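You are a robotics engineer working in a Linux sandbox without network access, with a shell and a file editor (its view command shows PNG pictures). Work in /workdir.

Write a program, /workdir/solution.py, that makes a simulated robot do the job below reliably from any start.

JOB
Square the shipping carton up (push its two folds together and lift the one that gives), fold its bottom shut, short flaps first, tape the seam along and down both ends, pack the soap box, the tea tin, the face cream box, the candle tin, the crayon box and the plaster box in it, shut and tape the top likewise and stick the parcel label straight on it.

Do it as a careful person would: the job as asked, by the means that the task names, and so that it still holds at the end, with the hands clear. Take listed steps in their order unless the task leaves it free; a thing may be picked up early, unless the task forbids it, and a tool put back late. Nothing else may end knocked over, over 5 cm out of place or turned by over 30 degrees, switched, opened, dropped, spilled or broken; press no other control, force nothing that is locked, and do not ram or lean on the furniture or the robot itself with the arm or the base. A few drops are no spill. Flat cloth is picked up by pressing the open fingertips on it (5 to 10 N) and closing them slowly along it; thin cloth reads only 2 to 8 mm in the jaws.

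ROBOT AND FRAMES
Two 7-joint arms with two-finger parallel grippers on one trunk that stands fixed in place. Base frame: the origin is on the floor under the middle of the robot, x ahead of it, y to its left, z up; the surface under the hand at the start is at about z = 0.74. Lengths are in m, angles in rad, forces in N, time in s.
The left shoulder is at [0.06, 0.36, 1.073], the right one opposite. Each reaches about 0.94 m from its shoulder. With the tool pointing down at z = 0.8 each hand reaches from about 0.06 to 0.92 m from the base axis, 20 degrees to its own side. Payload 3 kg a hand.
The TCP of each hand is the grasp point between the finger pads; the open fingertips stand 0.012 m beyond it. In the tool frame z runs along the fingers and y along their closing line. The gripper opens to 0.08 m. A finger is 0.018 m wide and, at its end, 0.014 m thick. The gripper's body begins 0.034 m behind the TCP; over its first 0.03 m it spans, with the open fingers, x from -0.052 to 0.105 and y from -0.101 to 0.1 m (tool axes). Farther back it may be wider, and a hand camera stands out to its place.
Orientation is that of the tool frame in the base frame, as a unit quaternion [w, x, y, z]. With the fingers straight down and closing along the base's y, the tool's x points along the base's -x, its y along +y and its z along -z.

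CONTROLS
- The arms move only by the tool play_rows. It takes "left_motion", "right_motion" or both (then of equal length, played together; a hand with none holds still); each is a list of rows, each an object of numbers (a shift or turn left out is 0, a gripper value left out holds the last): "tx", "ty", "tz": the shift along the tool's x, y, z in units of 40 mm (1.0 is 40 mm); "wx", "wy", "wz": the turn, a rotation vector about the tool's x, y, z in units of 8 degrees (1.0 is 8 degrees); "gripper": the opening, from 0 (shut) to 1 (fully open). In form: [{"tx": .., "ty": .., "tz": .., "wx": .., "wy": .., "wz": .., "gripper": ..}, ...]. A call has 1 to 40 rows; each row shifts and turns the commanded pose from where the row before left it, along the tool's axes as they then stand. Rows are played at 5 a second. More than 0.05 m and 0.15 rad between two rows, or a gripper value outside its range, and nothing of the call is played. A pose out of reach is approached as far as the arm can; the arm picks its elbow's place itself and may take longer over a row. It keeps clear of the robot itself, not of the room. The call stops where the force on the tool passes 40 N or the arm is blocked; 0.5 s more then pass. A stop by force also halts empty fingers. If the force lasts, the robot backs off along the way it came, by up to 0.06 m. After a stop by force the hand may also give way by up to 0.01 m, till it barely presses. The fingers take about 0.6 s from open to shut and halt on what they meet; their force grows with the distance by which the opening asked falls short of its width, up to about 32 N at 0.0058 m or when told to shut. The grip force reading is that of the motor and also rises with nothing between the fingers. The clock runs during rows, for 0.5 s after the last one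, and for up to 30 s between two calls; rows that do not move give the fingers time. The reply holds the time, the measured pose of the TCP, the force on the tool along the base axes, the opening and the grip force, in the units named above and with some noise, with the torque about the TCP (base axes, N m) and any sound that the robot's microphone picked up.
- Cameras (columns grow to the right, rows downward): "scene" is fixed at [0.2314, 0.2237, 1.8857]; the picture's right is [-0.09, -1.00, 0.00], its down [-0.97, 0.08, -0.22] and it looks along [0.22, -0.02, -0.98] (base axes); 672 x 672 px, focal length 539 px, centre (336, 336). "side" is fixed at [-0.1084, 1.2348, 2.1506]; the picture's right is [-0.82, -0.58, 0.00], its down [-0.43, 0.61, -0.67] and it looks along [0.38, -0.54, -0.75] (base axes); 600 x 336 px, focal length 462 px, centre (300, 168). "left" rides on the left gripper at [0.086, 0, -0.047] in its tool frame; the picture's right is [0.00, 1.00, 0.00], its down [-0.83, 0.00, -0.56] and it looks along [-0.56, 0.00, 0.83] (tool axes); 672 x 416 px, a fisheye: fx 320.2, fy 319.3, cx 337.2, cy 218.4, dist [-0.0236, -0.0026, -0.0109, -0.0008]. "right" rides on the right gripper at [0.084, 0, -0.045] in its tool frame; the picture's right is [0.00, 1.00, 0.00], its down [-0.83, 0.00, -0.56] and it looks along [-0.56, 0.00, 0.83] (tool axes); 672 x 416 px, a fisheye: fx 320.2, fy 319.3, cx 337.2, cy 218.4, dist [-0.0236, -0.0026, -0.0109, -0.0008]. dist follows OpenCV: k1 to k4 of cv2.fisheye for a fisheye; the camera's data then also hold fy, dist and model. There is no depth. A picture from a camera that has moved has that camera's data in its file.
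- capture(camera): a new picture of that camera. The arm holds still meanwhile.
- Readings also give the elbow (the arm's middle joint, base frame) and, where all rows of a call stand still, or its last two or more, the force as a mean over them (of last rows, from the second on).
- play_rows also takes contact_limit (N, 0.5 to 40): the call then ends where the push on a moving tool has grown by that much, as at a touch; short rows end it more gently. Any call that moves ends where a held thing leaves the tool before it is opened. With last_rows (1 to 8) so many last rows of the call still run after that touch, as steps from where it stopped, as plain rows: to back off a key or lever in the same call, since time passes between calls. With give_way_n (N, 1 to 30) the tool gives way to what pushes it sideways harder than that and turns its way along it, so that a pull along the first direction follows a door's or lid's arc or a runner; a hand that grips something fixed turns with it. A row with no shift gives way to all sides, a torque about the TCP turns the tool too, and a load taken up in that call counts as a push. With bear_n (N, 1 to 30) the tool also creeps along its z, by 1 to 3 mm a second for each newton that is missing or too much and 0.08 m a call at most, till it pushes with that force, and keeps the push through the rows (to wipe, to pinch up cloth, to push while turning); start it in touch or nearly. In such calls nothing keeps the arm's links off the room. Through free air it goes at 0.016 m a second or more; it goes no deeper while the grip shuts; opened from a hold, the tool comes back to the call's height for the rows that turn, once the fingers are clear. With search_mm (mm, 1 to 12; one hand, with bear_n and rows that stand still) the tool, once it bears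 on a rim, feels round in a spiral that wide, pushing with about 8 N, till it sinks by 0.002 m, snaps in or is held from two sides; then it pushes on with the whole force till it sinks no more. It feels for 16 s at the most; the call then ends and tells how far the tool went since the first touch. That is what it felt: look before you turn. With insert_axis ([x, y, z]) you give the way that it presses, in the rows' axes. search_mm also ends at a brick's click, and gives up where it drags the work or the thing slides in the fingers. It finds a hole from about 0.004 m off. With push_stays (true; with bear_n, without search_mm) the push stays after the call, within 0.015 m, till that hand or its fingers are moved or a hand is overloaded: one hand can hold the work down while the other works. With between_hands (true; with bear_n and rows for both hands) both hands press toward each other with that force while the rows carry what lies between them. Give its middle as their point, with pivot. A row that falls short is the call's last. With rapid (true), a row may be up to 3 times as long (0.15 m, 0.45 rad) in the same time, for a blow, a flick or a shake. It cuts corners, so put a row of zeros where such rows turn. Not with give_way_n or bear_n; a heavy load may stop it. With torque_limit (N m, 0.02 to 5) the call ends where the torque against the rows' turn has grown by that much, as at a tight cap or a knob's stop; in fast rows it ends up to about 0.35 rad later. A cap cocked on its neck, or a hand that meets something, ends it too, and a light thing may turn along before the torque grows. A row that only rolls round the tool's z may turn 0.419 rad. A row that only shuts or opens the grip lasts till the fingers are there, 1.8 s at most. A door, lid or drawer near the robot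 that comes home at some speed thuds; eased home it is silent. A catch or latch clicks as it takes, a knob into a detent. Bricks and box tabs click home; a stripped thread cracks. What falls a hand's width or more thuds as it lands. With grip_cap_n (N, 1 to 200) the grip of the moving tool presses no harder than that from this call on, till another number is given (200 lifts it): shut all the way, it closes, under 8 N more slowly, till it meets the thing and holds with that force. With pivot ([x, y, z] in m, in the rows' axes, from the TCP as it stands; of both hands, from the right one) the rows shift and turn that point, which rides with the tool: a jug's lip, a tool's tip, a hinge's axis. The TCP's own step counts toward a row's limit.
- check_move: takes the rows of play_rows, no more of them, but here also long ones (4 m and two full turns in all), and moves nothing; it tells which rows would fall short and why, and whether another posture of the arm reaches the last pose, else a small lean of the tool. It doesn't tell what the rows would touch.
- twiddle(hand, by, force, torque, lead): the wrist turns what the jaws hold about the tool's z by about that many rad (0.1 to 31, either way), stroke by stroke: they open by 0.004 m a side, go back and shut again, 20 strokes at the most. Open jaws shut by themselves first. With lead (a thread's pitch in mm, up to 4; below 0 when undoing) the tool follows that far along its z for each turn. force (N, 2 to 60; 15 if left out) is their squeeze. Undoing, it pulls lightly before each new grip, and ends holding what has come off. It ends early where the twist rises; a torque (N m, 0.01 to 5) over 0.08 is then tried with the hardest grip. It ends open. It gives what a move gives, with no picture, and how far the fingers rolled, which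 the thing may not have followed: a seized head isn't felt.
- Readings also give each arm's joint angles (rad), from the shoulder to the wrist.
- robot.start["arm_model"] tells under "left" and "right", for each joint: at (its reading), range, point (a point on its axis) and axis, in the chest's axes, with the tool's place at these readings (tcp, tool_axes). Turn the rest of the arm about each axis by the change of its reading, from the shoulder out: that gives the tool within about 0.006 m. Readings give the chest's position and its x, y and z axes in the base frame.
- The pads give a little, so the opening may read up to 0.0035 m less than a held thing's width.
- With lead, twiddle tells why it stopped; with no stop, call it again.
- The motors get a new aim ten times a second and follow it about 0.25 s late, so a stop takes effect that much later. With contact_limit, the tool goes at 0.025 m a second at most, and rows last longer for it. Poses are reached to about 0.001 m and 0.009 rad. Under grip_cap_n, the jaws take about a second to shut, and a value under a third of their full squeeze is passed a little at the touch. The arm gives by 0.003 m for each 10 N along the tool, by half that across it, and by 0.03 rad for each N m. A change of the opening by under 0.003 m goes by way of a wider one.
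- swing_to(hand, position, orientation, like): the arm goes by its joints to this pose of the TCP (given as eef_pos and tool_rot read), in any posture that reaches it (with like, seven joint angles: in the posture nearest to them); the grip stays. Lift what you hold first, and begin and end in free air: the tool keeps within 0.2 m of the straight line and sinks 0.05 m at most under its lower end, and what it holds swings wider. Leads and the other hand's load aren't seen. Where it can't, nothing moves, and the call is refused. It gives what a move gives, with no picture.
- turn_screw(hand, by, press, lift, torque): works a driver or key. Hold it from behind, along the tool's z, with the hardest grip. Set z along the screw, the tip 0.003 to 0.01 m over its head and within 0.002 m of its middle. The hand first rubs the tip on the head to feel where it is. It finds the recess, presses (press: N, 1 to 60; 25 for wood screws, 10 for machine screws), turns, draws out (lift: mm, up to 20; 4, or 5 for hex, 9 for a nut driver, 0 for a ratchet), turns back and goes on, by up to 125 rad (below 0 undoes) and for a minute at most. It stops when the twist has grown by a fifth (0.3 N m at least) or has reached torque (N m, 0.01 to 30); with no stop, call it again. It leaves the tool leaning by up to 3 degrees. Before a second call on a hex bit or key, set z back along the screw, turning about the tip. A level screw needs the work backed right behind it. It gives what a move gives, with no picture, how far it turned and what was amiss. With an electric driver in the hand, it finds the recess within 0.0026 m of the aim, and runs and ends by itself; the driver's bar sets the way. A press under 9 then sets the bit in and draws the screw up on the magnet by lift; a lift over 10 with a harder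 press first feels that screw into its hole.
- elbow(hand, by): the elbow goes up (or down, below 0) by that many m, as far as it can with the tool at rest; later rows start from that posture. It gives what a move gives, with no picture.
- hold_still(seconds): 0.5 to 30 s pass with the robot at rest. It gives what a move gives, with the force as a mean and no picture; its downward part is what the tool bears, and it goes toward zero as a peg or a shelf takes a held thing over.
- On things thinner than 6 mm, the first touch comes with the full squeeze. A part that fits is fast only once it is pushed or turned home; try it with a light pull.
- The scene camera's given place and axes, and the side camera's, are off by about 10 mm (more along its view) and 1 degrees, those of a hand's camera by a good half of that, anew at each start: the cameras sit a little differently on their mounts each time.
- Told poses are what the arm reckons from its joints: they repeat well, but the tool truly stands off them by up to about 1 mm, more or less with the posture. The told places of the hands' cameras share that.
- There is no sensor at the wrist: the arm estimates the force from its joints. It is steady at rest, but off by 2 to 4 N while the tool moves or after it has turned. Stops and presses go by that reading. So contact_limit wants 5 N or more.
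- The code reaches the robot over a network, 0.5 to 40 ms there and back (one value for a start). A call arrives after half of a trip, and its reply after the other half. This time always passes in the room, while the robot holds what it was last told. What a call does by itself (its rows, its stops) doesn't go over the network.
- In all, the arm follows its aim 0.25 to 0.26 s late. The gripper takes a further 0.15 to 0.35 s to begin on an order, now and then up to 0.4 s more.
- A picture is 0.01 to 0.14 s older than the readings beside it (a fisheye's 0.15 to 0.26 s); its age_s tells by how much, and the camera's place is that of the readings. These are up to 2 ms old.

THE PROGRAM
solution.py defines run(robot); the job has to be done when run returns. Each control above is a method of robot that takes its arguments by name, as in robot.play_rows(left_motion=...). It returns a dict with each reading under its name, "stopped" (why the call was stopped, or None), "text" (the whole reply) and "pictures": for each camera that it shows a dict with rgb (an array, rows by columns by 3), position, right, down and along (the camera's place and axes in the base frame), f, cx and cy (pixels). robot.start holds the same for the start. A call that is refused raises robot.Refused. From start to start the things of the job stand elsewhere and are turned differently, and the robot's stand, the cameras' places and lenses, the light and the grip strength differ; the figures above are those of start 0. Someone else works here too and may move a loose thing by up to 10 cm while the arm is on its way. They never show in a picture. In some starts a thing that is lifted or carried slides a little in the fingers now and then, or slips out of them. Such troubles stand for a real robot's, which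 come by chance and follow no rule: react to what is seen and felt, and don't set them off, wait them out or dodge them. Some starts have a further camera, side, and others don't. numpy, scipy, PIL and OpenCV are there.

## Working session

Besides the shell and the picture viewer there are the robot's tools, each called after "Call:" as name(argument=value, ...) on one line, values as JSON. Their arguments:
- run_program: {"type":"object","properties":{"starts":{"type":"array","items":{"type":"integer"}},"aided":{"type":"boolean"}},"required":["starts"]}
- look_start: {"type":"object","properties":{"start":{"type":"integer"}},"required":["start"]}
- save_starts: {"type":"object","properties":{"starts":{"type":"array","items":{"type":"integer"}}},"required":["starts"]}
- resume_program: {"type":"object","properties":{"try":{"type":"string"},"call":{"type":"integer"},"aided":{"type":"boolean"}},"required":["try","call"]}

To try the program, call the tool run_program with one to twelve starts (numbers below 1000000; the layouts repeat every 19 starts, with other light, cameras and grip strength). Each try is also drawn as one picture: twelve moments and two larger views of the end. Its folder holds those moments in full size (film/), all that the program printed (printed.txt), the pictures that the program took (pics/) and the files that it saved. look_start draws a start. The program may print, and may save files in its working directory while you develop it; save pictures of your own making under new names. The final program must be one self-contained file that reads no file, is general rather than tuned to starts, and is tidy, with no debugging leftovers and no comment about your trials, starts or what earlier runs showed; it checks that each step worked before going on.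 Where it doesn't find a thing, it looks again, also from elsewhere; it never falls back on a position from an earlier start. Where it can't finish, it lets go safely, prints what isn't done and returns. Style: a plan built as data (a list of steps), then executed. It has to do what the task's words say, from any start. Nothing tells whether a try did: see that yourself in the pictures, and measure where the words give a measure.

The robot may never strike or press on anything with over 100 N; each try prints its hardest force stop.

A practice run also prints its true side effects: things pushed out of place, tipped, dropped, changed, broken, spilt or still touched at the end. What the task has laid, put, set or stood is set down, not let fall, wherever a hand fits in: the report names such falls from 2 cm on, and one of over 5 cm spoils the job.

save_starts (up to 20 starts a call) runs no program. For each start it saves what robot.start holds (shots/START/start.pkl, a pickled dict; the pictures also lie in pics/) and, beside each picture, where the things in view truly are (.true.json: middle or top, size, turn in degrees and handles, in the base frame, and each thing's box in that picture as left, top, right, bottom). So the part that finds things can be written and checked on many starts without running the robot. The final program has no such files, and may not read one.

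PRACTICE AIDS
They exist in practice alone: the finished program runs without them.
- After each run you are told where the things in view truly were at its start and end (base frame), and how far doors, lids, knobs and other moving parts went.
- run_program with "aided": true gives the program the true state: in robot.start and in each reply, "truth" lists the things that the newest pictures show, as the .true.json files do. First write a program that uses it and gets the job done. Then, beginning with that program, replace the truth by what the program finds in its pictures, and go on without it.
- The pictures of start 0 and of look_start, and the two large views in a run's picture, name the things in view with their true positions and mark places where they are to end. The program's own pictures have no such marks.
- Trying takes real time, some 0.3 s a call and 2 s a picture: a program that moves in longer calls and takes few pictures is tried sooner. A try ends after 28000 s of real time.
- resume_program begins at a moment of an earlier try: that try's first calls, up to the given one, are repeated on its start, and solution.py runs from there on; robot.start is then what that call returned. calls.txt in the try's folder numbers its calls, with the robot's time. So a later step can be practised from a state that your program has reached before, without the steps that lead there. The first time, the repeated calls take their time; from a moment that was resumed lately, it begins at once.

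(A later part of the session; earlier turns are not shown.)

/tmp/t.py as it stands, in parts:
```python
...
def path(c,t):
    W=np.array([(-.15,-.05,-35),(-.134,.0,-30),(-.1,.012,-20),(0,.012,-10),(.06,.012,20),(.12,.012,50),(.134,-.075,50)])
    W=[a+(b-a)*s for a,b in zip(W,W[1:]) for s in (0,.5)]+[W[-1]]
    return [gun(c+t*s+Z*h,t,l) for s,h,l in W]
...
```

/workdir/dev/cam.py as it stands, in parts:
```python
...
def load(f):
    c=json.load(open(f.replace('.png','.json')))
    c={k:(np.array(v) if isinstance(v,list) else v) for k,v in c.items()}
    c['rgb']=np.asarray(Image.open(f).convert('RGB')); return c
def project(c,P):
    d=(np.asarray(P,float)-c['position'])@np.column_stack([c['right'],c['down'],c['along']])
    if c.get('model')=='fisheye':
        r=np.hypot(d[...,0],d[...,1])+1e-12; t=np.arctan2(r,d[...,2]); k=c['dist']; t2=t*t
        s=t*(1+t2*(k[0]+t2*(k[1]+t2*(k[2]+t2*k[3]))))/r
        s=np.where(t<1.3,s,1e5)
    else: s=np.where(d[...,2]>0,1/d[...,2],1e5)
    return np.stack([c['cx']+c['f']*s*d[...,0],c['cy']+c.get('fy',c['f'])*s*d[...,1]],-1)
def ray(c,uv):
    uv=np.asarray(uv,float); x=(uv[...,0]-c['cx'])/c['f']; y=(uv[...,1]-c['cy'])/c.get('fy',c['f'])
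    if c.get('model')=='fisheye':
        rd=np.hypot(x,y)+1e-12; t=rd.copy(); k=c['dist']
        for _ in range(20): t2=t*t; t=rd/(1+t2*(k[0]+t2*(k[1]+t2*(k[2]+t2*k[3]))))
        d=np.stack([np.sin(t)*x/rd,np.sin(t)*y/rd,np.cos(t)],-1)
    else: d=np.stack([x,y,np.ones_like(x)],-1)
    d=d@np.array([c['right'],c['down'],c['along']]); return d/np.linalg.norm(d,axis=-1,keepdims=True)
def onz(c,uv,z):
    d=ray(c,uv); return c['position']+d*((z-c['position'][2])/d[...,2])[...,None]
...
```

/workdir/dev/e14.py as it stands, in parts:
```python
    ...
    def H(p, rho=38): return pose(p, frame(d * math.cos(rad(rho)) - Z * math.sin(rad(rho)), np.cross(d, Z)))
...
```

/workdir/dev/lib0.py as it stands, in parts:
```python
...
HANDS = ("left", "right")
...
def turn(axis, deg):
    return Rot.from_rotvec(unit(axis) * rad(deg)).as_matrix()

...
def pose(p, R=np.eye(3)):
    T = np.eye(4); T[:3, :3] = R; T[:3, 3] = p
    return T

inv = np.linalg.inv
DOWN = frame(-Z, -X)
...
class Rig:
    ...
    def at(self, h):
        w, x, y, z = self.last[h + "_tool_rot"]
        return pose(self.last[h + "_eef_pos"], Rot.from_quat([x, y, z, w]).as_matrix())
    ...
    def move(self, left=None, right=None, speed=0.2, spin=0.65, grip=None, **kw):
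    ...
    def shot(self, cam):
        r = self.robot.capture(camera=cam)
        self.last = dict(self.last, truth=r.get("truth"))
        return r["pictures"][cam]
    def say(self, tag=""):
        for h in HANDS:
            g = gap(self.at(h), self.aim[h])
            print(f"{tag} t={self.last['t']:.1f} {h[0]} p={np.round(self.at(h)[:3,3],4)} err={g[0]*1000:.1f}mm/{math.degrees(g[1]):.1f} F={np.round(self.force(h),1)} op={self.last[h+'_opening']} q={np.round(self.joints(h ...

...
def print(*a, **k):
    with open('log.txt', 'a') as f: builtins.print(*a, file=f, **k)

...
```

View /workdir/pics/a.png

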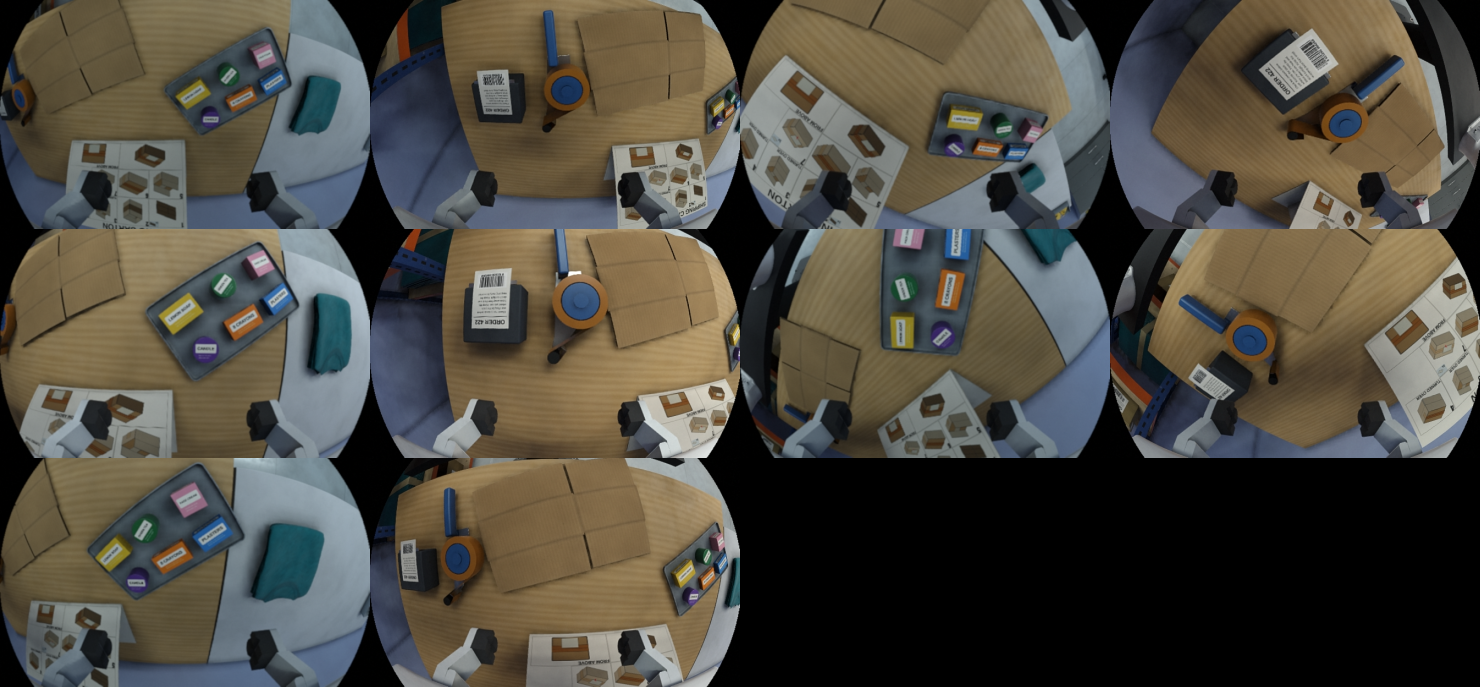

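```bash
cd /workdir; cat > /tmp/cal.py <<'E'
import pickle,sys,itertools,time
sys.path.insert(0,'dev')
from cam import *
from scipy.optimize import least_squares
from scipy.spatial.transform import Rotation as Rot
np.set_printoptions(suppress=True,precision=2,linewidth=200)
def feats(c,res=.001):
    xs=np.arange(.15,1.05,res); ys=np.arange(-.7,.85,res)
    P=np.stack([*np.meshgrid(xs,ys),np.full((len(ys),len(xs)),.78)],-1)
    m=project(c,P).astype('f4')
    g=cv2.cvtColor(c['rgb'],cv2.COLOR_RGB2GRAY); g=cv2.normalize(np.sqrt(g.astype('f4')),None,0,255,cv2.NORM_MINMAX).astype('u1')
    ok=np.zeros(g.shape,'u1'); cv2.circle(ok,(int(c['cx']),int(c['cy'])),320,255,-1); ok[:6]=0; ok[-6:]=0; ok[285:,90:260]=0; ok[285:,420:590]=0
    im=cv2.remap(g,m,None,cv2.INTER_CUBIC); k,d=cv2.SIFT_create(1500,contrastThreshold=.02).detectAndCompute(im,cv2.remap(ok,m,None,0))
    p=np.array([q.pt for q in k])-.25; W=np.c_[xs[0]+p[:,0]*res,ys[0]+p[:,1]*res,np.full(len(p),.78)]
    r=W-c['position']; r/=np.linalg.norm(r,axis=1)[:,None]
    return r@c['tool'][:3,:3],d
def calib(P):
    F=[feats(c) for c in P]; M=[]
    for i,j in itertools.combinations(range(len(P)),2):
        for a,b in cv2.BFMatcher().knnMatch(F[i][1],F[j][1],k=2):
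            if a.distance<.7*b.distance: M.append((i,j,*F[i][0][a.queryIdx],*F[j][0][a.trainIdx]))
    M=np.unique(M,axis=0); I,J=M[:,:2].T.astype(int)
    T=np.array([c['tool'][:3,:3] for c in P]); O=np.array([c['position'] for c in P]); H=np.array([c['hand']=='right' for c in P])*1
    def geo(x):
        x=x.reshape(2,6); R=T@Rot.from_rotvec(x[H,3:]).as_matrix(); o=O+np.einsum('nij,nj->ni',T,x[H,:3])
        a=np.einsum('nij,nj->ni',R[I],M[:,2:5]); b=np.einsum('nij,nj->ni',R[J],M[:,5:]); n=np.cross(a,b); nn=(n*n).sum(1); d=o[J]-o[I]
        s=(np.cross(d,b)*n).sum(1)/nn; t=(np.cross(d,a)*n).sum(1)/nn
        return (d*n).sum(1)/np.sqrt(nn)/np.hypot(s,t)*320, o[I]+a*s[:,None]
    x=np.zeros(12); e,W=geo(x); k=(abs(e)<20)&(W[:,2]>.68)&(W[:,2]<1.05); sg=np.tile([.005]*3+[.01]*3,2)
    for sc in (4,1,.4):
        r=least_squares(lambda x:np.r_[geo(x)[0][k],x/sg*.4],x,loss='cauchy',f_scale=sc,x_scale=sg); x=r.x
    e,W=geo(x); g=k&(abs(e)<1)
    print(len(M),k.sum(),g.sum(),'LL/LR/RR',[int((g&(H[I]+H[J]==v)).sum()) for v in range(3)],'rms',e[g].std().round(2),'\n x',x*1e3,'\n sd',np.sqrt(np.diag(np.linalg.inv(r.jac.T@r.jac)))*.4e3)
    return x,W[g]
for s in (0,1,2,12,17,18):
    P,T=pickle.load(open(f'runs/005_start{s}/survey.pkl','rb')); t=time.time()
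    x,W=calib(P)
    out=[]
    for n in ('parcel label','soap box','crayon box','plaster box','tea tin','candle tin','face cream box'):
        if n in T:
            w=W[np.linalg.norm(W[:,:2]-T[n]['centre'][:2],axis=1)<(.05 if 'label' in n else .022)]
            if len(w): out.append((len(w),round(float(np.median(w[:,2])-T[n]['foot_top_z'][1])*1e3,1)))
    print(s,out,time.time()-t)
E
python3 /tmp/cal.py
```

```text
1240 731 580 LL/LR/RR [278, 96, 206] rms 0.37 
 x [  2.51   2.7   -2.14  -0.47   5.26 -11.65   8.61  -3.04 -13.15   1.06  -0.7    7.06] 
 sd [0.35 0.43 0.45 0.81 0.84 0.71 0.41 0.38 0.42 0.8  1.23 0.64]
0 [(100, -0.4), (4, -0.8), (11, -0.8), (20, -0.3), (14, -0.1), (34, 0.0), (7, -0.9)] 3.5778698921203613
1383 797 605 LL/LR/RR [241, 135, 229] rms 0.36 
 x [ -6.04   3.65   3.55 -10.22  -1.9   -6.61   2.24   0.08  -5.96  12.87  16.65  -5.44] 
 sd [0.47 0.5  0.35 1.   1.3  0.8  0.25 0.32 0.35 0.62 0.77 0.56]
1 [(78, 0.3), (23, 0.1), (44, 0.6), (39, 0.2), (35, 0.3), (21, 1.9), (5, -0.6)] 3.465704917907715
1421 731 532 LL/LR/RR [228, 179, 125] rms 0.34 
 x [ 7.3   1.01 -4.94  1.84 -6.63  1.33 -4.08  3.25  0.51  9.03  0.8  -4.52] 
 sd [0.5  0.4  0.45 0.85 1.1  0.6  0.52 0.33 0.5  0.78 1.12 0.68]
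2 [(37, 1.1), (31, -0.0), (22, -0.0), (50, -0.3), (40, -0.3), (55, -0.4), (17, -0.1)] 3.2523281574249268
1083 498 343 LL/LR/RR [180, 69, 94] rms 0.4 
 x [-7.04 -0.09 -1.   -0.23  0.98  2.49  1.07 -1.66  9.71  0.37  7.87 -0.48] 
 sd [0.54 0.53 0.76 0.85 1.13 0.92 0.62 0.55 0.67 0.75 1.21 0.96]
12 [(32, -2.5), (1, -1.5), (12, -1.1), (25, -2.2), (16, -1.1), (5, -4.2), (22, -0.9)] 3.27901554107666
1202 505 365 LL/LR/RR [167, 96, 102] rms 0.41 
 x [-15.5   -0.59   6.43  12.21  -0.74   3.78  -5.69   3.86  -1.75   3.77   6.07   0.19] 
 sd [0.65 0.68 0.65 1.09 1.6  1.06 0.8  0.54 0.85 1.06 1.82 0.96]
17 [(26, -0.3), (12, -3.4), (20, -3.3), (9, -4.8), (20, -5.1), (22, -4.8), (10, -4.6)] 3.0981669425964355
1227 684 511 LL/LR/RR [255, 98, 158] rms 0.37 
 x [ -5.85   1.13   9.     1.87   4.26   4.54   7.57   2.93  -6.18  10.84  -7.46 -10.18] 
 sd [0.44 0.47 0.37 0.99 1.23 0.75 0.38 0.48 0.47 0.87 1.11 0.81]
18 [(63, -0.3), (17, -0.5), (22, 0.5), (44, -0.4), (19, 0.0), (11, -1.3), (14, -0.8)] 3.269723415374756
```

```bash
cd /workdir; python3 - <<'E'
import sys; sys.path.insert(0,'dev')
from cam import *
c=load('start0/pics/000_side.png'); s=load('start0/pics/000_scene.png')
print(onz(s,[[108,123],[605,91],[105,463]],.74))
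for x in (1.0,1.05):
    d=ray(c,[55,90]); p=c['position']+d*(x-c['position'][0])/d[0]; print(p, onz(c,[[107,117],[279,0]],p[2]))
E
cat > dev/e15.py <<'E'
import pickle
def main(robot):
    g = Rig(robot)
    def P(x, y, z, yaw, pitch, roll): return pose([x, y, z], turn(X, roll) @ turn(Z, yaw) @ turn(Y, pitch) @ DOWN)
    views = [((.42, .45, 1.12, 0, 0, 0), (.42, -.12, 1.12, 0, 0, 0)),
             ((.56, .50, 1.08, 0, 40, 0), (.54, .05, 1.10, 0, 35, 0)),
             ((.50, .62, 1.08, -20, 15, -30), (.50, -.10, 1.10, -45, 10, -25)),
             ((.50, .32, 1.10, 45, 10, 25), (.58, -.30, 1.06, 0, 40, 0)),
             ((.52, .20, 1.10, -30, 25, 0), (.48, -.42, 1.06, 30, 15, 30))]
    T = {e['name']: e for e in g.last['truth']}; out = []
    for l, r in views:
        g.move(left=P(*l), right=P(*r), speed=.24, spin=.72); g.say()
        for h in HANDS:
            c = g.shot(h); c['hand'] = h; c['tool'] = g.at(h); out.append(c)
            for e in g.last['truth']: T[e['name']] = e
    pickle.dump((out, T, {k: v for k, v in robot.start.items() if k != 'pictures'}), open('survey.pkl', 'wb'))
E
cat dev/lib0.py dev/e15.py > solution.py
python3 - <<'E'
import pickle
for s in range(19):
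    d=pickle.load(open(f'/workdir/shots/{s}/start.pkl','rb')); print(s,d['left_eef_pos'],d['right_eef_pos'],d['left_tool_rot']==d['right_tool_rot']==[0,0,1,0],d['chest position'])
E
```

```text
[[ 1.05884215  0.70071677  0.74      ]
 [ 1.0431932  -0.50284611  0.74      ]
 [ 0.26299726  0.70093503  0.74      ]]
[1.         0.80998255 1.3617171 ] [[0.79832293 0.80024893 1.3617171 ]
 [0.7959417  0.07636312 1.3617171 ]]
[1.05       0.790819   1.32613054] [[0.83922526 0.7806463  1.32613054]
 [0.83673662 0.02410595 1.32613054]]
0 [0.3755, 0.428, 1.0817] [0.4066, 0.057, 1.0509] True [0.0002, -0.0001, 1.073]
1 [0.3894, 0.4799, 0.9923] [0.5914, 0.0282, 1.0527] True [0.0, 0.0001, 1.073]
2 [0.6073, 0.3462, 1.0447] [0.481, -0.0612, 1.0254] True [-0.0, -0.0, 1.073]
3 [0.4256, 0.3791, 1.0582] [0.4819, -0.0519, 0.9868] False [-0.0001, -0.0, 1.073]
4 [0.2459, 0.7366, 1.0082] [0.5636, -0.0116, 0.9898] False [0.0, -0.0001, 1.073]
5 [0.4271, 0.4976, 1.02] [0.5247, 0.0792, 0.9911] True [-0.0003, -0.0001, 1.073]
6 [0.3774, 0.504, 1.0092] [0.4794, 0.0737, 1.0473] False [0.0, 0.0, 1.073]
7 [0.3782, 0.4301, 1.05] [0.5354, 0.0171, 1.001] True [-0.0001, 0.0001, 1.073]
8 [0.4365, 0.5105, 0.991] [0.6499, 0.041, 0.989] False [0.0, -0.0001, 1.0731]
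9 [0.4433, 0.5047, 1.0113] [0.4809, 0.0657, 1.0145] False [-0.0, -0.0, 1.0729]
10 [0.4495, 0.3571, 1.0212] [0.4831, -0.042, 0.9946] False [0.0002, -0.0, 1.0731]
11 [0.1924, 0.7584, 1.0136] [0.5296, 0.0087, 1.0699] True [0.0, -0.0001, 1.073]
12 [0.4731, 0.4061, 0.9934] [0.4856, -0.0046, 1.0513] False [0.0, 0.0, 1.0729]
13 [0.4563, 0.4932, 0.9827] [0.6582, -0.0245, 1.0773] False [-0.0003, 0.0001, 1.073]
14 [0.3601, 0.4621, 1.0777] [0.4843, 0.025, 1.0216] False [-0.0001, -0.0, 1.0729]
15 [0.4067, 0.4079, 1.0633] [0.5755, 0.0294, 0.9984] True [-0.0001, -0.0003, 1.0731]
16 [0.365, 0.4331, 1.0686] [0.5424, 0.0923, 0.9867] False [-0.0001, 0.0001, 1.073]
17 [0.2596, 0.7293, 1.0336] [0.4085, -0.0378, 1.0529] False [-0.0001, 0.0001, 1.073]
18 [0.1912, 0.7587, 1.0305] [0.4072, 0.0512, 1.0581] False [0.0, -0.0001, 1.0729]
```

```bash
cd /workdir; sed -i 's/(.56, .50, 1.08, 0, 40, 0), (.54, .05, 1.10, 0, 35, 0)/(.50, .50, 1.05, 0, 40, 0), (.52, .05, 1.08, 0, 32, 0)/; s/(.58, -.30, 1.06, 0, 40, 0)/(.52, -.30, 1.04, 0, 40, 0)/' dev/e15.py; cat dev/lib0.py dev/e15.py > solution.py
```

```text
(no output)
```

Call:
run_program(starts=[19,20,21,22,23,24,25,26,27,28,29,30], aided=true)

```text
start 19: the program ran to its end; ended at 14 s after 15 calls; force stops 0; side effects: none; picture: runs/025_start19/film.png
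truly, at the start (base frame, m): shipping carton middle [0.477, 0.24, 0.742], turned -110.0 degrees; soap box middle [0.54, 0.597, 0.758], turned 8.0 degrees; shipping carton inside top [0.435, 0.255, 0.828], turned -110.0 degrees; tea tin middle [0.64, 0.606, 0.765], turned 25.0 degrees; face cream box middle [0.739, 0.616, 0.765], turned 1.0 degrees; candle tin middle [0.548, 0.511, 0.761], turned -30.0 degrees; crayon box middle [0.648, 0.521, 0.754], turned 3.0 degrees; plaster box middle [0.747, 0.53, 0.757], turned 9.0 degrees; parcel label middle [0.479, -0.321, 0.815], turned -106.0 degrees; shipping carton back top flap middle [0.508, 0.048, 0.752], turned to 0.0 degrees (shut 90.0, open 0.0); shipping carton back wall middle [0.419, 0.08, 0.752], turned to 178.0 degrees (shut 90.0, open 0.0); shipping carton back bottom flap middle [0.331, 0.111, 0.752], turned to 0.0 degrees (shut 90.0, open 0.0); shipping carton front top flap middle [0.565, 0.208, 0.742], turned to 0.0 degrees (shut 90.0, open 0.0); blue tape gun middle [0.472, -0.166, 0.769], turned 3.0 degrees; shipping carton left bottom flap middle [0.404, 0.303, 0.749], turned to 0.0 degrees (shut 90.0, open 0.0); shipping carton left top flap middle [0.573, 0.242, 0.749], turned to 0.0 degrees (shut 90.0, open 0.0)
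truly, at the end (base frame, m): soap box middle [0.54, 0.597, 0.758], turned 8.0 degrees; shipping carton inside top [0.435, 0.255, 0.828], turned -110.0 degrees; tea tin middle [0.64, 0.606, 0.765], turned 25.0 degrees; face cream box middle [0.739, 0.616, 0.765], turned 1.0 degrees; candle tin middle [0.548, 0.511, 0.761], turned -30.0 degrees; crayon box middle [0.648, 0.521, 0.754], turned 3.0 degrees; plaster box middle [0.747, 0.53, 0.757], turned 9.0 degrees; parcel label middle [0.479, -0.321, 0.815], turned -106.0 degrees; label feeder middle [0.504, -0.328, 0.777], turned -106.0 degrees; shipping carton left top flap middle [0.573, 0.242, 0.749], turned to 0.0 degrees (shut 90.0, open 0.0); labelled carton middle [0.23, -0.65, 0.945], turned 178.0 degrees; shipping carton left wall middle [0.488, 0.273, 0.749], turned to 2.0 degrees (shut 90.0, open 0.0); shipping carton front top flap middle [0.565, 0.208, 0.742], turned to 0.0 degrees (shut 90.0, open 0.0); shipping carton back top flap middle [0.508, 0.048, 0.752], turned to 0.0 degrees (shut 90.0, open 0.0); shipping carton back wall middle [0.419, 0.08, 0.752], turned to 178.0 degrees (shut 90.0, open 0.0); shipping carton left bottom flap middle [0.404, 0.303, 0.749], turned to 0.0 degrees (shut 90.0, open 0.0)
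truly, parts that move: shipping carton back top flap turns from 90 (shut) to 0 (open) degrees: 0 at the start, 0 to 0 on the way, 0 at the end; shipping carton back wall turns from 90 (shut) to 0 (open) degrees: 178 at the start, 178 to 178 on the way, 178 at the end; shipping carton back bottom flap turns from 90 (shut) to 0 (open) degrees: 0 at the start, 0 to 0 on the way, 0 at the end; shipping carton front top flap turns from 90 (shut) to 0 (open) degrees: 0 at the start, 0 to 0 on the way, 0 at the end; shipping carton left bottom flap turns from 90 (shut) to 0 (open) degrees: 0 at the start, 0 to 0 on the way, 0 at the end; shipping carton left top flap turns from 90 (shut) to 0 (open) degrees: 0 at the start, 0 to 0 on the way, 0 at the end; shipping carton left wall turns from 90 (shut) to 0 (open) degrees: 2 at the start, 2 to 2 on the way, 2 at the end; shipping carton front bottom flap turns from 90 (shut) to 0 (open) degrees: 0 at the start, 0 to 0 on the way, 0 at the end

start 20: the program ran to its end; ended at 14 s after 15 calls; force stops 0; side effects: none; picture: runs/025_start20/film.png
truly, at the start (base frame, m): shipping carton middle [0.384, 0.177, 0.742], turned -74.0 degrees; soap box middle [0.531, 0.447, 0.758], turned 127.0 degrees; shipping carton inside top [0.341, 0.165, 0.828], turned -74.0 degrees; tea tin middle [0.474, 0.53, 0.765], turned 144.0 degrees; face cream box middle [0.418, 0.612, 0.765], turned 120.0 degrees; candle tin middle [0.602, 0.496, 0.761], turned 89.0 degrees; crayon box middle [0.545, 0.579, 0.754], turned 122.0 degrees; plaster box middle [0.489, 0.661, 0.757], turned 128.0 degrees; parcel label middle [0.494, -0.325, 0.815], turned -91.0 degrees; shipping carton back top flap middle [0.52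, 0.038, 0.752], turned to 0.0 degrees (shut 90.0, open 0.0); shipping carton back wall middle [0.43, 0.013, 0.752], turned to 178.0 degrees (shut 90.0, open 0.0); picking tray middle [0.51, 0.554, 0.747], turned 124.0 degrees; shipping carton back bottom flap middle [0.339, -0.012, 0.752], turned to 0.0 degrees (shut 90.0, open 0.0); blue tape gun middle [0.462, -0.169, 0.769], turned 5.0 degrees; shipping carton front top flap middle [0.475, 0.202, 0.742], turned to 0.0 degrees (shut 90.0, open 0.0); shipping carton left top flap middle [0.462, 0.235, 0.749], turned to 0.0 degrees (shut 90.0, open 0.0)
truly, at the end (base frame, m): shipping carton middle [0.384, 0.177, 0.742], turned -74.0 degrees; soap box middle [0.531, 0.447, 0.758], turned 127.0 degrees; shipping carton inside top [0.341, 0.165, 0.828], turned -74.0 degrees; tea tin middle [0.474, 0.53, 0.765], turned 144.0 degrees; face cream box middle [0.418, 0.612, 0.765], turned 120.0 degrees; candle tin middle [0.602, 0.496, 0.761], turned 89.0 degrees; crayon box middle [0.545, 0.579, 0.754], turned 122.0 degrees; plaster box middle [0.489, 0.661, 0.757], turned 128.0 degrees; parcel label middle [0.494, -0.325, 0.815], turned -91.0 degrees; label feeder middle [0.52, -0.326, 0.777], turned -91.0 degrees; shipping carton left top flap middle [0.462, 0.235, 0.749], turned to 0.0 degrees (shut 90.0, open 0.0); labelled carton middle [0.23, -0.65, 0.945], turned 178.0 degrees; shipping carton front top flap middle [0.475, 0.202, 0.742], turned to 0.0 degrees (shut 90.0, open 0.0); shipping carton left wall middle [0.375, 0.211, 0.749], turned to 2.0 degrees (shut 90.0, open 0.0); shipping carton back top flap middle [0.52, 0.038, 0.752], turned to 0.0 degrees (shut 90.0, open 0.0); blue tape gun middle [0.462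, -0.169, 0.769], turned 5.0 degrees
truly, parts that move: shipping carton back top flap turns from 90 (shut) to 0 (open) degrees: 0 at the start, 0 to 0 on the way, 0 at the end; shipping carton back wall turns from 90 (shut) to 0 (open) degrees: 178 at the start, 178 to 178 on the way, 178 at the end; shipping carton back bottom flap turns from 90 (shut) to 0 (open) degrees: 0 at the start, 0 to 0 on the way, 0 at the end; shipping carton front top flap turns from 90 (shut) to 0 (open) degrees: 0 at the start, 0 to 0 on the way, 0 at the end; shipping carton left top flap turns from 90 (shut) to 0 (open) degrees: 0 at the start, 0 to 0 on the way, 0 at the end; shipping carton left wall turns from 90 (shut) to 0 (open) degrees: 2 at the start, 2 to 2 on the way, 2 at the end; shipping carton right top flap turns from 90 (shut) to 0 (open) degrees: -0 at the start, -0 to -0 on the way, -0 at the end

start 21: the program ran to its end; ended at 14 s after 15 calls; force stops 0; side effects: none; picture: runs/025_start21/film.png
truly, at the start (base frame, m): shipping carton middle [0.635, 0.011, 0.742], turned -85.0 degrees; soap box middle [0.483, 0.234, 0.758], turned 100.0 degrees; shipping carton inside top [0.591, 0.006, 0.828], turned -85.0 degrees; tea tin middle [0.471, 0.333, 0.765], turned 117.0 degrees; face cream box middle [0.459, 0.432, 0.765], turned 93.0 degrees; candle tin middle [0.568, 0.244, 0.761], turned 62.0 degrees; crayon box middle [0.557, 0.343, 0.754], turned 95.0 degrees; plaster box middle [0.545, 0.443, 0.757], turned 101.0 degrees; parcel label middle [0.625, -0.524, 0.815], turned -88.0 degrees; picking tray middle [0.514, 0.338, 0.747], turned 97.0 degrees; shipping carton back bottom flap middle [0.558, -0.167, 0.752],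 turned to 0.0 degrees (shut 90.0, open 0.0); shipping carton back wall middle [0.651, -0.159, 0.752], turned to 178.0 degrees (shut 90.0, open 0.0); shipping carton front bottom flap middle [0.542, 0.002, 0.742], turned to 0.0 degrees (shut 90.0, open 0.0); shipping carton left bottom flap middle [0.542, 0.037, 0.749], turned to 0.0 degrees (shut 90.0, open 0.0); shipping carton left wall middle [0.632, 0.046, 0.749], turned to 2.0 degrees (shut 90.0, open 0.0); shipping carton back top flap middle [0.745, -0.15, 0.752], turned to 0.0 degrees (shut 90.0, open 0.0)
truly, at the end (base frame, m): soap box middle [0.483, 0.234, 0.758], turned 100.0 degrees; shipping carton inside top [0.591, 0.006, 0.828], turned -85.0 degrees; tea tin middle [0.471, 0.333, 0.765], turned 117.0 degrees; face cream box middle [0.459, 0.432, 0.765], turned 93.0 degrees; candle tin middle [0.568, 0.244, 0.761], turned 62.0 degrees; crayon box middle [0.557, 0.343, 0.754], turned 95.0 degrees; plaster box middle [0.545, 0.443, 0.757], turned 101.0 degrees; parcel label middle [0.625, -0.524, 0.815], turned -88.0 degrees; blue tape gun middle [0.617, -0.361, 0.769], turned -4.0 degrees; label feeder middle [0.651, -0.523, 0.777], turned -88.0 degrees; picking tray middle [0.514, 0.338, 0.747], turned 97.0 degrees; shipping carton left bottom flap middle [0.542, 0.037, 0.749], turned to 0.0 degrees (shut 90.0, open 0.0); shipping carton right bottom flap middle [0.565, -0.202, 0.745], turned to -0.0 degrees (shut 90.0, open 0.0); shipping carton left wall middle [0.632, 0.046, 0.749], turned to 2.0 degrees (shut 90.0, open 0.0); shipping carton back bottom flap middle [0.558, -0.167, 0.752], turned to 0.0 degrees (shut 90.0, open 0.0); shipping carton front bottom flap middle [0.542, 0.002,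 0.742], turned to 0.0 degrees (shut 90.0, open 0.0)
truly, parts that move: shipping carton back bottom flap turns from 90 (shut) to 0 (open) degrees: 0 at the start, 0 to 0 on the way, 0 at the end; shipping carton back wall turns from 90 (shut) to 0 (open) degrees: 178 at the start, 178 to 178 on the way, 178 at the end; shipping carton front bottom flap turns from 90 (shut) to 0 (open) degrees: 0 at the start, 0 to 0 on the way, 0 at the end; shipping carton left bottom flap turns from 90 (shut) to 0 (open) degrees: 0 at the start, 0 to 0 on the way, 0 at the end; shipping carton left wall turns from 90 (shut) to 0 (open) degrees: 2 at the start, 2 to 2 on the way, 2 at the end; shipping carton back top flap turns from 90 (shut) to 0 (open) degrees: 0 at the start, 0 to 0 on the way, 0 at the end; shipping carton left top flap turns from 90 (shut) to 0 (open) degrees: 0 at the start, 0 to 0 on the way, 0 at the end; shipping carton right bottom flap turns from 90 (shut) to 0 (open) degrees: -0 at the start, -0 to -0 on the way, -0 at the end

start 22: the program ran to its end; ended at 13 s after 15 calls; force stops 0; side effects: none; picture: runs/025_start22/film.png
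truly, at the start (base frame, m): shipping carton middle [0.599, 0.059, 0.742], turned -82.0 degrees; soap box middle [0.561, 0.328, 0.758], turned 59.0 degrees; shipping carton inside top [0.555, 0.053, 0.828], turned -82.0 degrees; tea tin middle [0.617, 0.41, 0.765], turned 76.0 degrees; face cream box middle [0.674, 0.493, 0.765], turned 52.0 degrees; candle tin middle [0.632, 0.279, 0.761], turned 21.0 degrees; crayon box middle [0.688, 0.362, 0.754], turned 54.0 degrees; plaster box middle [0.745, 0.445, 0.757], turned 60.0 degrees; parcel label middle [0.691, -0.48, 0.815], turned -80.0 degrees; shipping carton back bottom flap middle [0.53, -0.123, 0.752], turned to 0.0 degrees (shut 90.0, open 0.0); shipping carton front bottom flap middle [0.506, 0.046, 0.742], turned to 0.0 degrees (shut 90.0, open 0.0); shipping carton back wall middle [0.623, -0.109, 0.752], turned to 178.0 degrees (shut 90.0, open 0.0); shipping carton left bottom flap middle [0.505, 0.081, 0.749], turned to 0.0 degrees (shut 90.0, open 0.0); picking tray middle [0.653, 0.386, 0.747], turned 56.0 degrees; shipping carton left wall middle [0.594, 0.094, 0.749], turned to 2.0 degrees (shut 90.0, open 0.0); shipping carton back top flap middle [0.716, -0.096, 0.752], turned to 0.0 degrees (shut 90.0, open 0.0)
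truly, at the end (base frame, m): soap box middle [0.561, 0.328, 0.758], turned 59.0 degrees; shipping carton inside top [0.555, 0.053, 0.828], turned -82.0 degrees; tea tin middle [0.617, 0.41, 0.765], turned 76.0 degrees; face cream box middle [0.674, 0.493, 0.765], turned 52.0 degrees; candle tin middle [0.632, 0.279, 0.761], turned 21.0 degrees; crayon box middle [0.688, 0.362, 0.754], turned 54.0 degrees; plaster box middle [0.745, 0.445, 0.757], turned 60.0 degrees; parcel label middle [0.691, -0.48, 0.815], turned -80.0 degrees; shipping carton left bottom flap middle [0.505, 0.081, 0.749], turned to 0.0 degrees (shut 90.0, open 0.0); shipping carton left wall middle [0.594, 0.094, 0.749], turned to 2.0 degrees (shut 90.0, open 0.0); label feeder middle [0.716, -0.476, 0.777], turned -80.0 degrees; blue tape gun middle [0.673, -0.297, 0.769], turned 11.0 degrees; shipping carton front bottom flap middle [0.506, 0.046, 0.742], turned to 0.0 degrees (shut 90.0, open 0.0); shipping carton left top flap middle [0.683, 0.106, 0.749], turned to 0.0 degrees (shut 90.0, open 0.0); shipping carton right bottom flap middle [0.539, -0.157, 0.745], turned to -0.0 degrees (shut 90.0, open 0.0); shipping carton front top flap middle [0.692, 0.072, 0.742], turned to 0.0 degrees (shut 90.0, open 0.0)
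truly, parts that move: shipping carton back bottom flap turns from 90 (shut) to 0 (open) degrees: 0 at the start, 0 to 0 on the way, 0 at the end; shipping carton front bottom flap turns from 90 (shut) to 0 (open) degrees: 0 at the start, 0 to 0 on the way, 0 at the end; shipping carton back wall turns from 90 (shut) to 0 (open) degrees: 178 at the start, 178 to 178 on the way, 178 at the end; shipping carton left bottom flap turns from 90 (shut) to 0 (open) degrees: 0 at the start, 0 to 0 on the way, 0 at the end; shipping carton left wall turns from 90 (shut) to 0 (open) degrees: 2 at the start, 2 to 2 on the way, 2 at the end; shipping carton back top flap turns from 90 (shut) to 0 (open) degrees: 0 at the start, 0 to 0 on the way, 0 at the end; shipping carton left top flap turns from 90 (shut) to 0 (open) degrees: 0 at the start, 0 to 0 on the way, 0 at the end; shipping carton front top flap turns from 90 (shut) to 0 (open) degrees: 0 at the start, 0 to 0 on the way, 0 at the end

start 23: the program ran to its end; ended at 11 s after 15 calls; force stops 0; side effects: none; picture: runs/025_start23/film.png
truly, at the start (base frame, m): soap box middle [0.665, 0.49, 0.758], turned 11.0 degrees; shipping carton inside top [0.558, 0.173, 0.828], turned -97.0 degrees; tea tin middle [0.764, 0.504, 0.765], turned 28.0 degrees; face cream box middle [0.863, 0.518, 0.765], turned 4.0 degrees; candle tin middle [0.677, 0.405, 0.761], turned -27.0 degrees; crayon box middle [0.776, 0.419, 0.754], turned 6.0 degrees; plaster box middle [0.875, 0.433, 0.757], turned 12.0 degrees; parcel label middle [0.722, -0.429, 0.815], turned -79.0 degrees; shipping carton back wall middle [0.582, -0.001, 0.752], turned to 178.0 degrees (shut 90.0, open 0.0); shipping carton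 back top flap middle [0.675, -0.012, 0.752], turned to 0.0 degrees (shut 90.0, open 0.0); shipping carton back bottom flap middle [0.488, 0.01, 0.752], turned to 0.0 degrees (shut 90.0, open 0.0); shipping carton left bottom flap middle [0.517, 0.213, 0.749], turned to 0.0 degrees (shut 90.0, open 0.0); shipping carton front bottom flap middle [0.509, 0.179, 0.742], turned to 0.0 degrees (shut 90.0, open 0.0); shipping carton front top flap middle [0.695, 0.156, 0.742], turned to 0.0 degrees (shut 90.0, open 0.0); shipping carton left wall middle [0.606, 0.202, 0.749], turned to 2.0 degrees (shut 90.0, open 0.0); blue tape gun middle [0.659, -0.26, 0.769], turned -1.0 degrees
truly, at the end (base frame, m): soap box middle [0.665, 0.49, 0.758], turned 11.0 degrees; shipping carton inside top [0.558, 0.173, 0.828], turned -97.0 degrees; tea tin middle [0.764, 0.504, 0.765], turned 28.0 degrees; face cream box middle [0.863, 0.518, 0.765], turned 4.0 degrees; candle tin middle [0.677, 0.405, 0.761], turned -27.0 degrees; crayon box middle [0.776, 0.419, 0.754], turned 6.0 degrees; plaster box middle [0.875, 0.433, 0.757], turned 12.0 degrees; parcel label middle [0.722, -0.429, 0.815], turned -79.0 degrees; shipping carton left bottom flap middle [0.517, 0.213, 0.749], turned to 0.0 degrees (shut 90.0, open 0.0); labelled carton middle [0.43, -0.75, 0.945], turned 178.0 degrees; shipping carton front bottom flap middle [0.509, 0.179, 0.742], turned to 0.0 degrees (shut 90.0, open 0.0); shipping carton left wall middle [0.606, 0.202, 0.749], turned to 2.0 degrees (shut 90.0, open 0.0); label feeder middle [0.747, -0.424, 0.777], turned -79.0 degrees; blue tape gun middle [0.659, -0.26, 0.769], turned -1.0 degrees; shipping carton left top flap middle [0.696, 0.192, 0.749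], turned to 0.0 degrees (shut 90.0, open 0.0); shipping carton back bottom flap middle [0.488, 0.01, 0.752], turned to 0.0 degrees (shut 90.0, open 0.0)
truly, parts that move: shipping carton back wall turns from 90 (shut) to 0 (open) degrees: 178 at the start, 178 to 178 on the way, 178 at the end; shipping carton back top flap turns from 90 (shut) to 0 (open) degrees: 0 at the start, 0 to 0 on the way, 0 at the end; shipping carton back bottom flap turns from 90 (shut) to 0 (open) degrees: 0 at the start, 0 to 0 on the way, 0 at the end; shipping carton left bottom flap turns from 90 (shut) to 0 (open) degrees: 0 at the start, 0 to 0 on the way, 0 at the end; shipping carton front bottom flap turns from 90 (shut) to 0 (open) degrees: 0 at the start, 0 to 0 on the way, 0 at the end; shipping carton front top flap turns from 90 (shut) to 0 (open) degrees: 0 at the start, 0 to 0 on the way, 0 at the end; shipping carton left wall turns from 90 (shut) to 0 (open) degrees: 2 at the start, 2 to 2 on the way, 2 at the end; shipping carton left top flap turns from 90 (shut) to 0 (open) degrees: 0 at the start, 0 to 0 on the way, 0 at the end

start 24: the program ran to its end; ended at 12 s after 14 calls; force stops 1, the hardest at 40 N; side effects: none; picture: runs/025_start24/film.png
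truly, at the start (base frame, m): shipping carton middle [0.583, 0.26, 0.742], turned -90.0 degrees; soap box middle [0.706, 0.693, 0.758], turned -45.0 degrees; shipping carton inside top [0.538, 0.26, 0.828], turned -90.0 degrees; tea tin middle [0.773, 0.619, 0.765], turned -28.0 degrees; face cream box middle [0.84, 0.545, 0.765], turned -52.0 degrees; candle tin middle [0.642, 0.635, 0.761], turned -83.0 degrees; crayon box middle [0.709, 0.561, 0.754], turned -50.0 degrees; plaster box middle [0.776, 0.487, 0.757], turned -44.0 degrees; parcel label middle [0.632, -0.28, 0.815], turned -90.0 degrees; shipping carton back bottom flap middle [0.489, 0.09, 0.752], turned to 0.0 degrees (shut 90.0, open 0.0); shipping carton back wall middle [0.583, 0.09, 0.752], turned to 178.0 degrees (shut 90.0, open 0.0); shipping carton left bottom flap middle [0.493, 0.295, 0.749], turned to 0.0 degrees (shut 90.0, open 0.0); blue tape gun middle [0.598, -0.125, 0.769], turned 0.0 degrees; shipping carton back top flap middle [0.677, 0.09, 0.752], turned to 0.0 degrees (shut 90.0, open 0.0); shipping carton front bottom flap middle [0.489, 0.26, 0.742], turned to 0.0 degrees (shut 90.0, open 0.0); shipping carton left wall middle [0.583, 0.295, 0.749], turned to 2.0 degrees (shut 90.0, open 0.0)
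truly, at the end (base frame, m): shipping carton middle [0.583, 0.26, 0.742], turned -90.0 degrees; soap box middle [0.706, 0.693, 0.758], turned -45.0 degrees; shipping carton inside top [0.538, 0.26, 0.828], turned -90.0 degrees; tea tin middle [0.773, 0.619, 0.765], turned -28.0 degrees; face cream box middle [0.84, 0.545, 0.765], turned -52.0 degrees; candle tin middle [0.642, 0.635, 0.761], turned -83.0 degrees; crayon box middle [0.709, 0.561, 0.754], turned -50.0 degrees; plaster box middle [0.776, 0.487, 0.757], turned -44.0 degrees; parcel label middle [0.632, -0.28, 0.815], turned -90.0 degrees; labelled carton middle [0.38, -0.6, 0.945], turned 178.0 degrees; label feeder middle [0.658, -0.28, 0.777], turned -90.0 degrees; shipping carton left bottom flap middle [0.493, 0.295, 0.749], turned to 0.0 degrees (shut 90.0, open 0.0); shipping carton front bottom flap middle [0.489, 0.26, 0.742], turned to 0.0 degrees (shut 90.0, open 0.0); shipping carton left wall middle [0.583, 0.295, 0.749], turned to 2.0 degrees (shut 90.0, open 0.0); shipping carton back bottom flap middle [0.489, 0.09, 0.752], turned to 0.0 degrees (shut 90.0, open 0.0); shipping carton left top flap middle [0.673, 0.295, 0.749], turned to 0.0 degrees (shut 90.0, open 0.0)
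truly, parts that move: shipping carton back bottom flap turns from 90 (shut) to 0 (open) degrees: 0 at the start, 0 to 0 on the way, 0 at the end; shipping carton back wall turns from 90 (shut) to 0 (open) degrees: 178 at the start, 178 to 178 on the way, 178 at the end; shipping carton left bottom flap turns from 90 (shut) to 0 (open) degrees: 0 at the start, 0 to 0 on the way, 0 at the end; shipping carton back top flap turns from 90 (shut) to 0 (open) degrees: 0 at the start, 0 to 0 on the way, 0 at the end; shipping carton front bottom flap turns from 90 (shut) to 0 (open) degrees: 0 at the start, 0 to 0 on the way, 0 at the end; shipping carton left wall turns from 90 (shut) to 0 (open) degrees: 2 at the start, 2 to 2 on the way, 2 at the end; shipping carton left top flap turns from 90 (shut) to 0 (open) degrees: 0 at the start, 0 to 0 on the way, 0 at the end

start 25: the program ran to its end; ended at 11 s after 15 calls; force stops 0; side effects: none; picture: runs/025_start25/film.png
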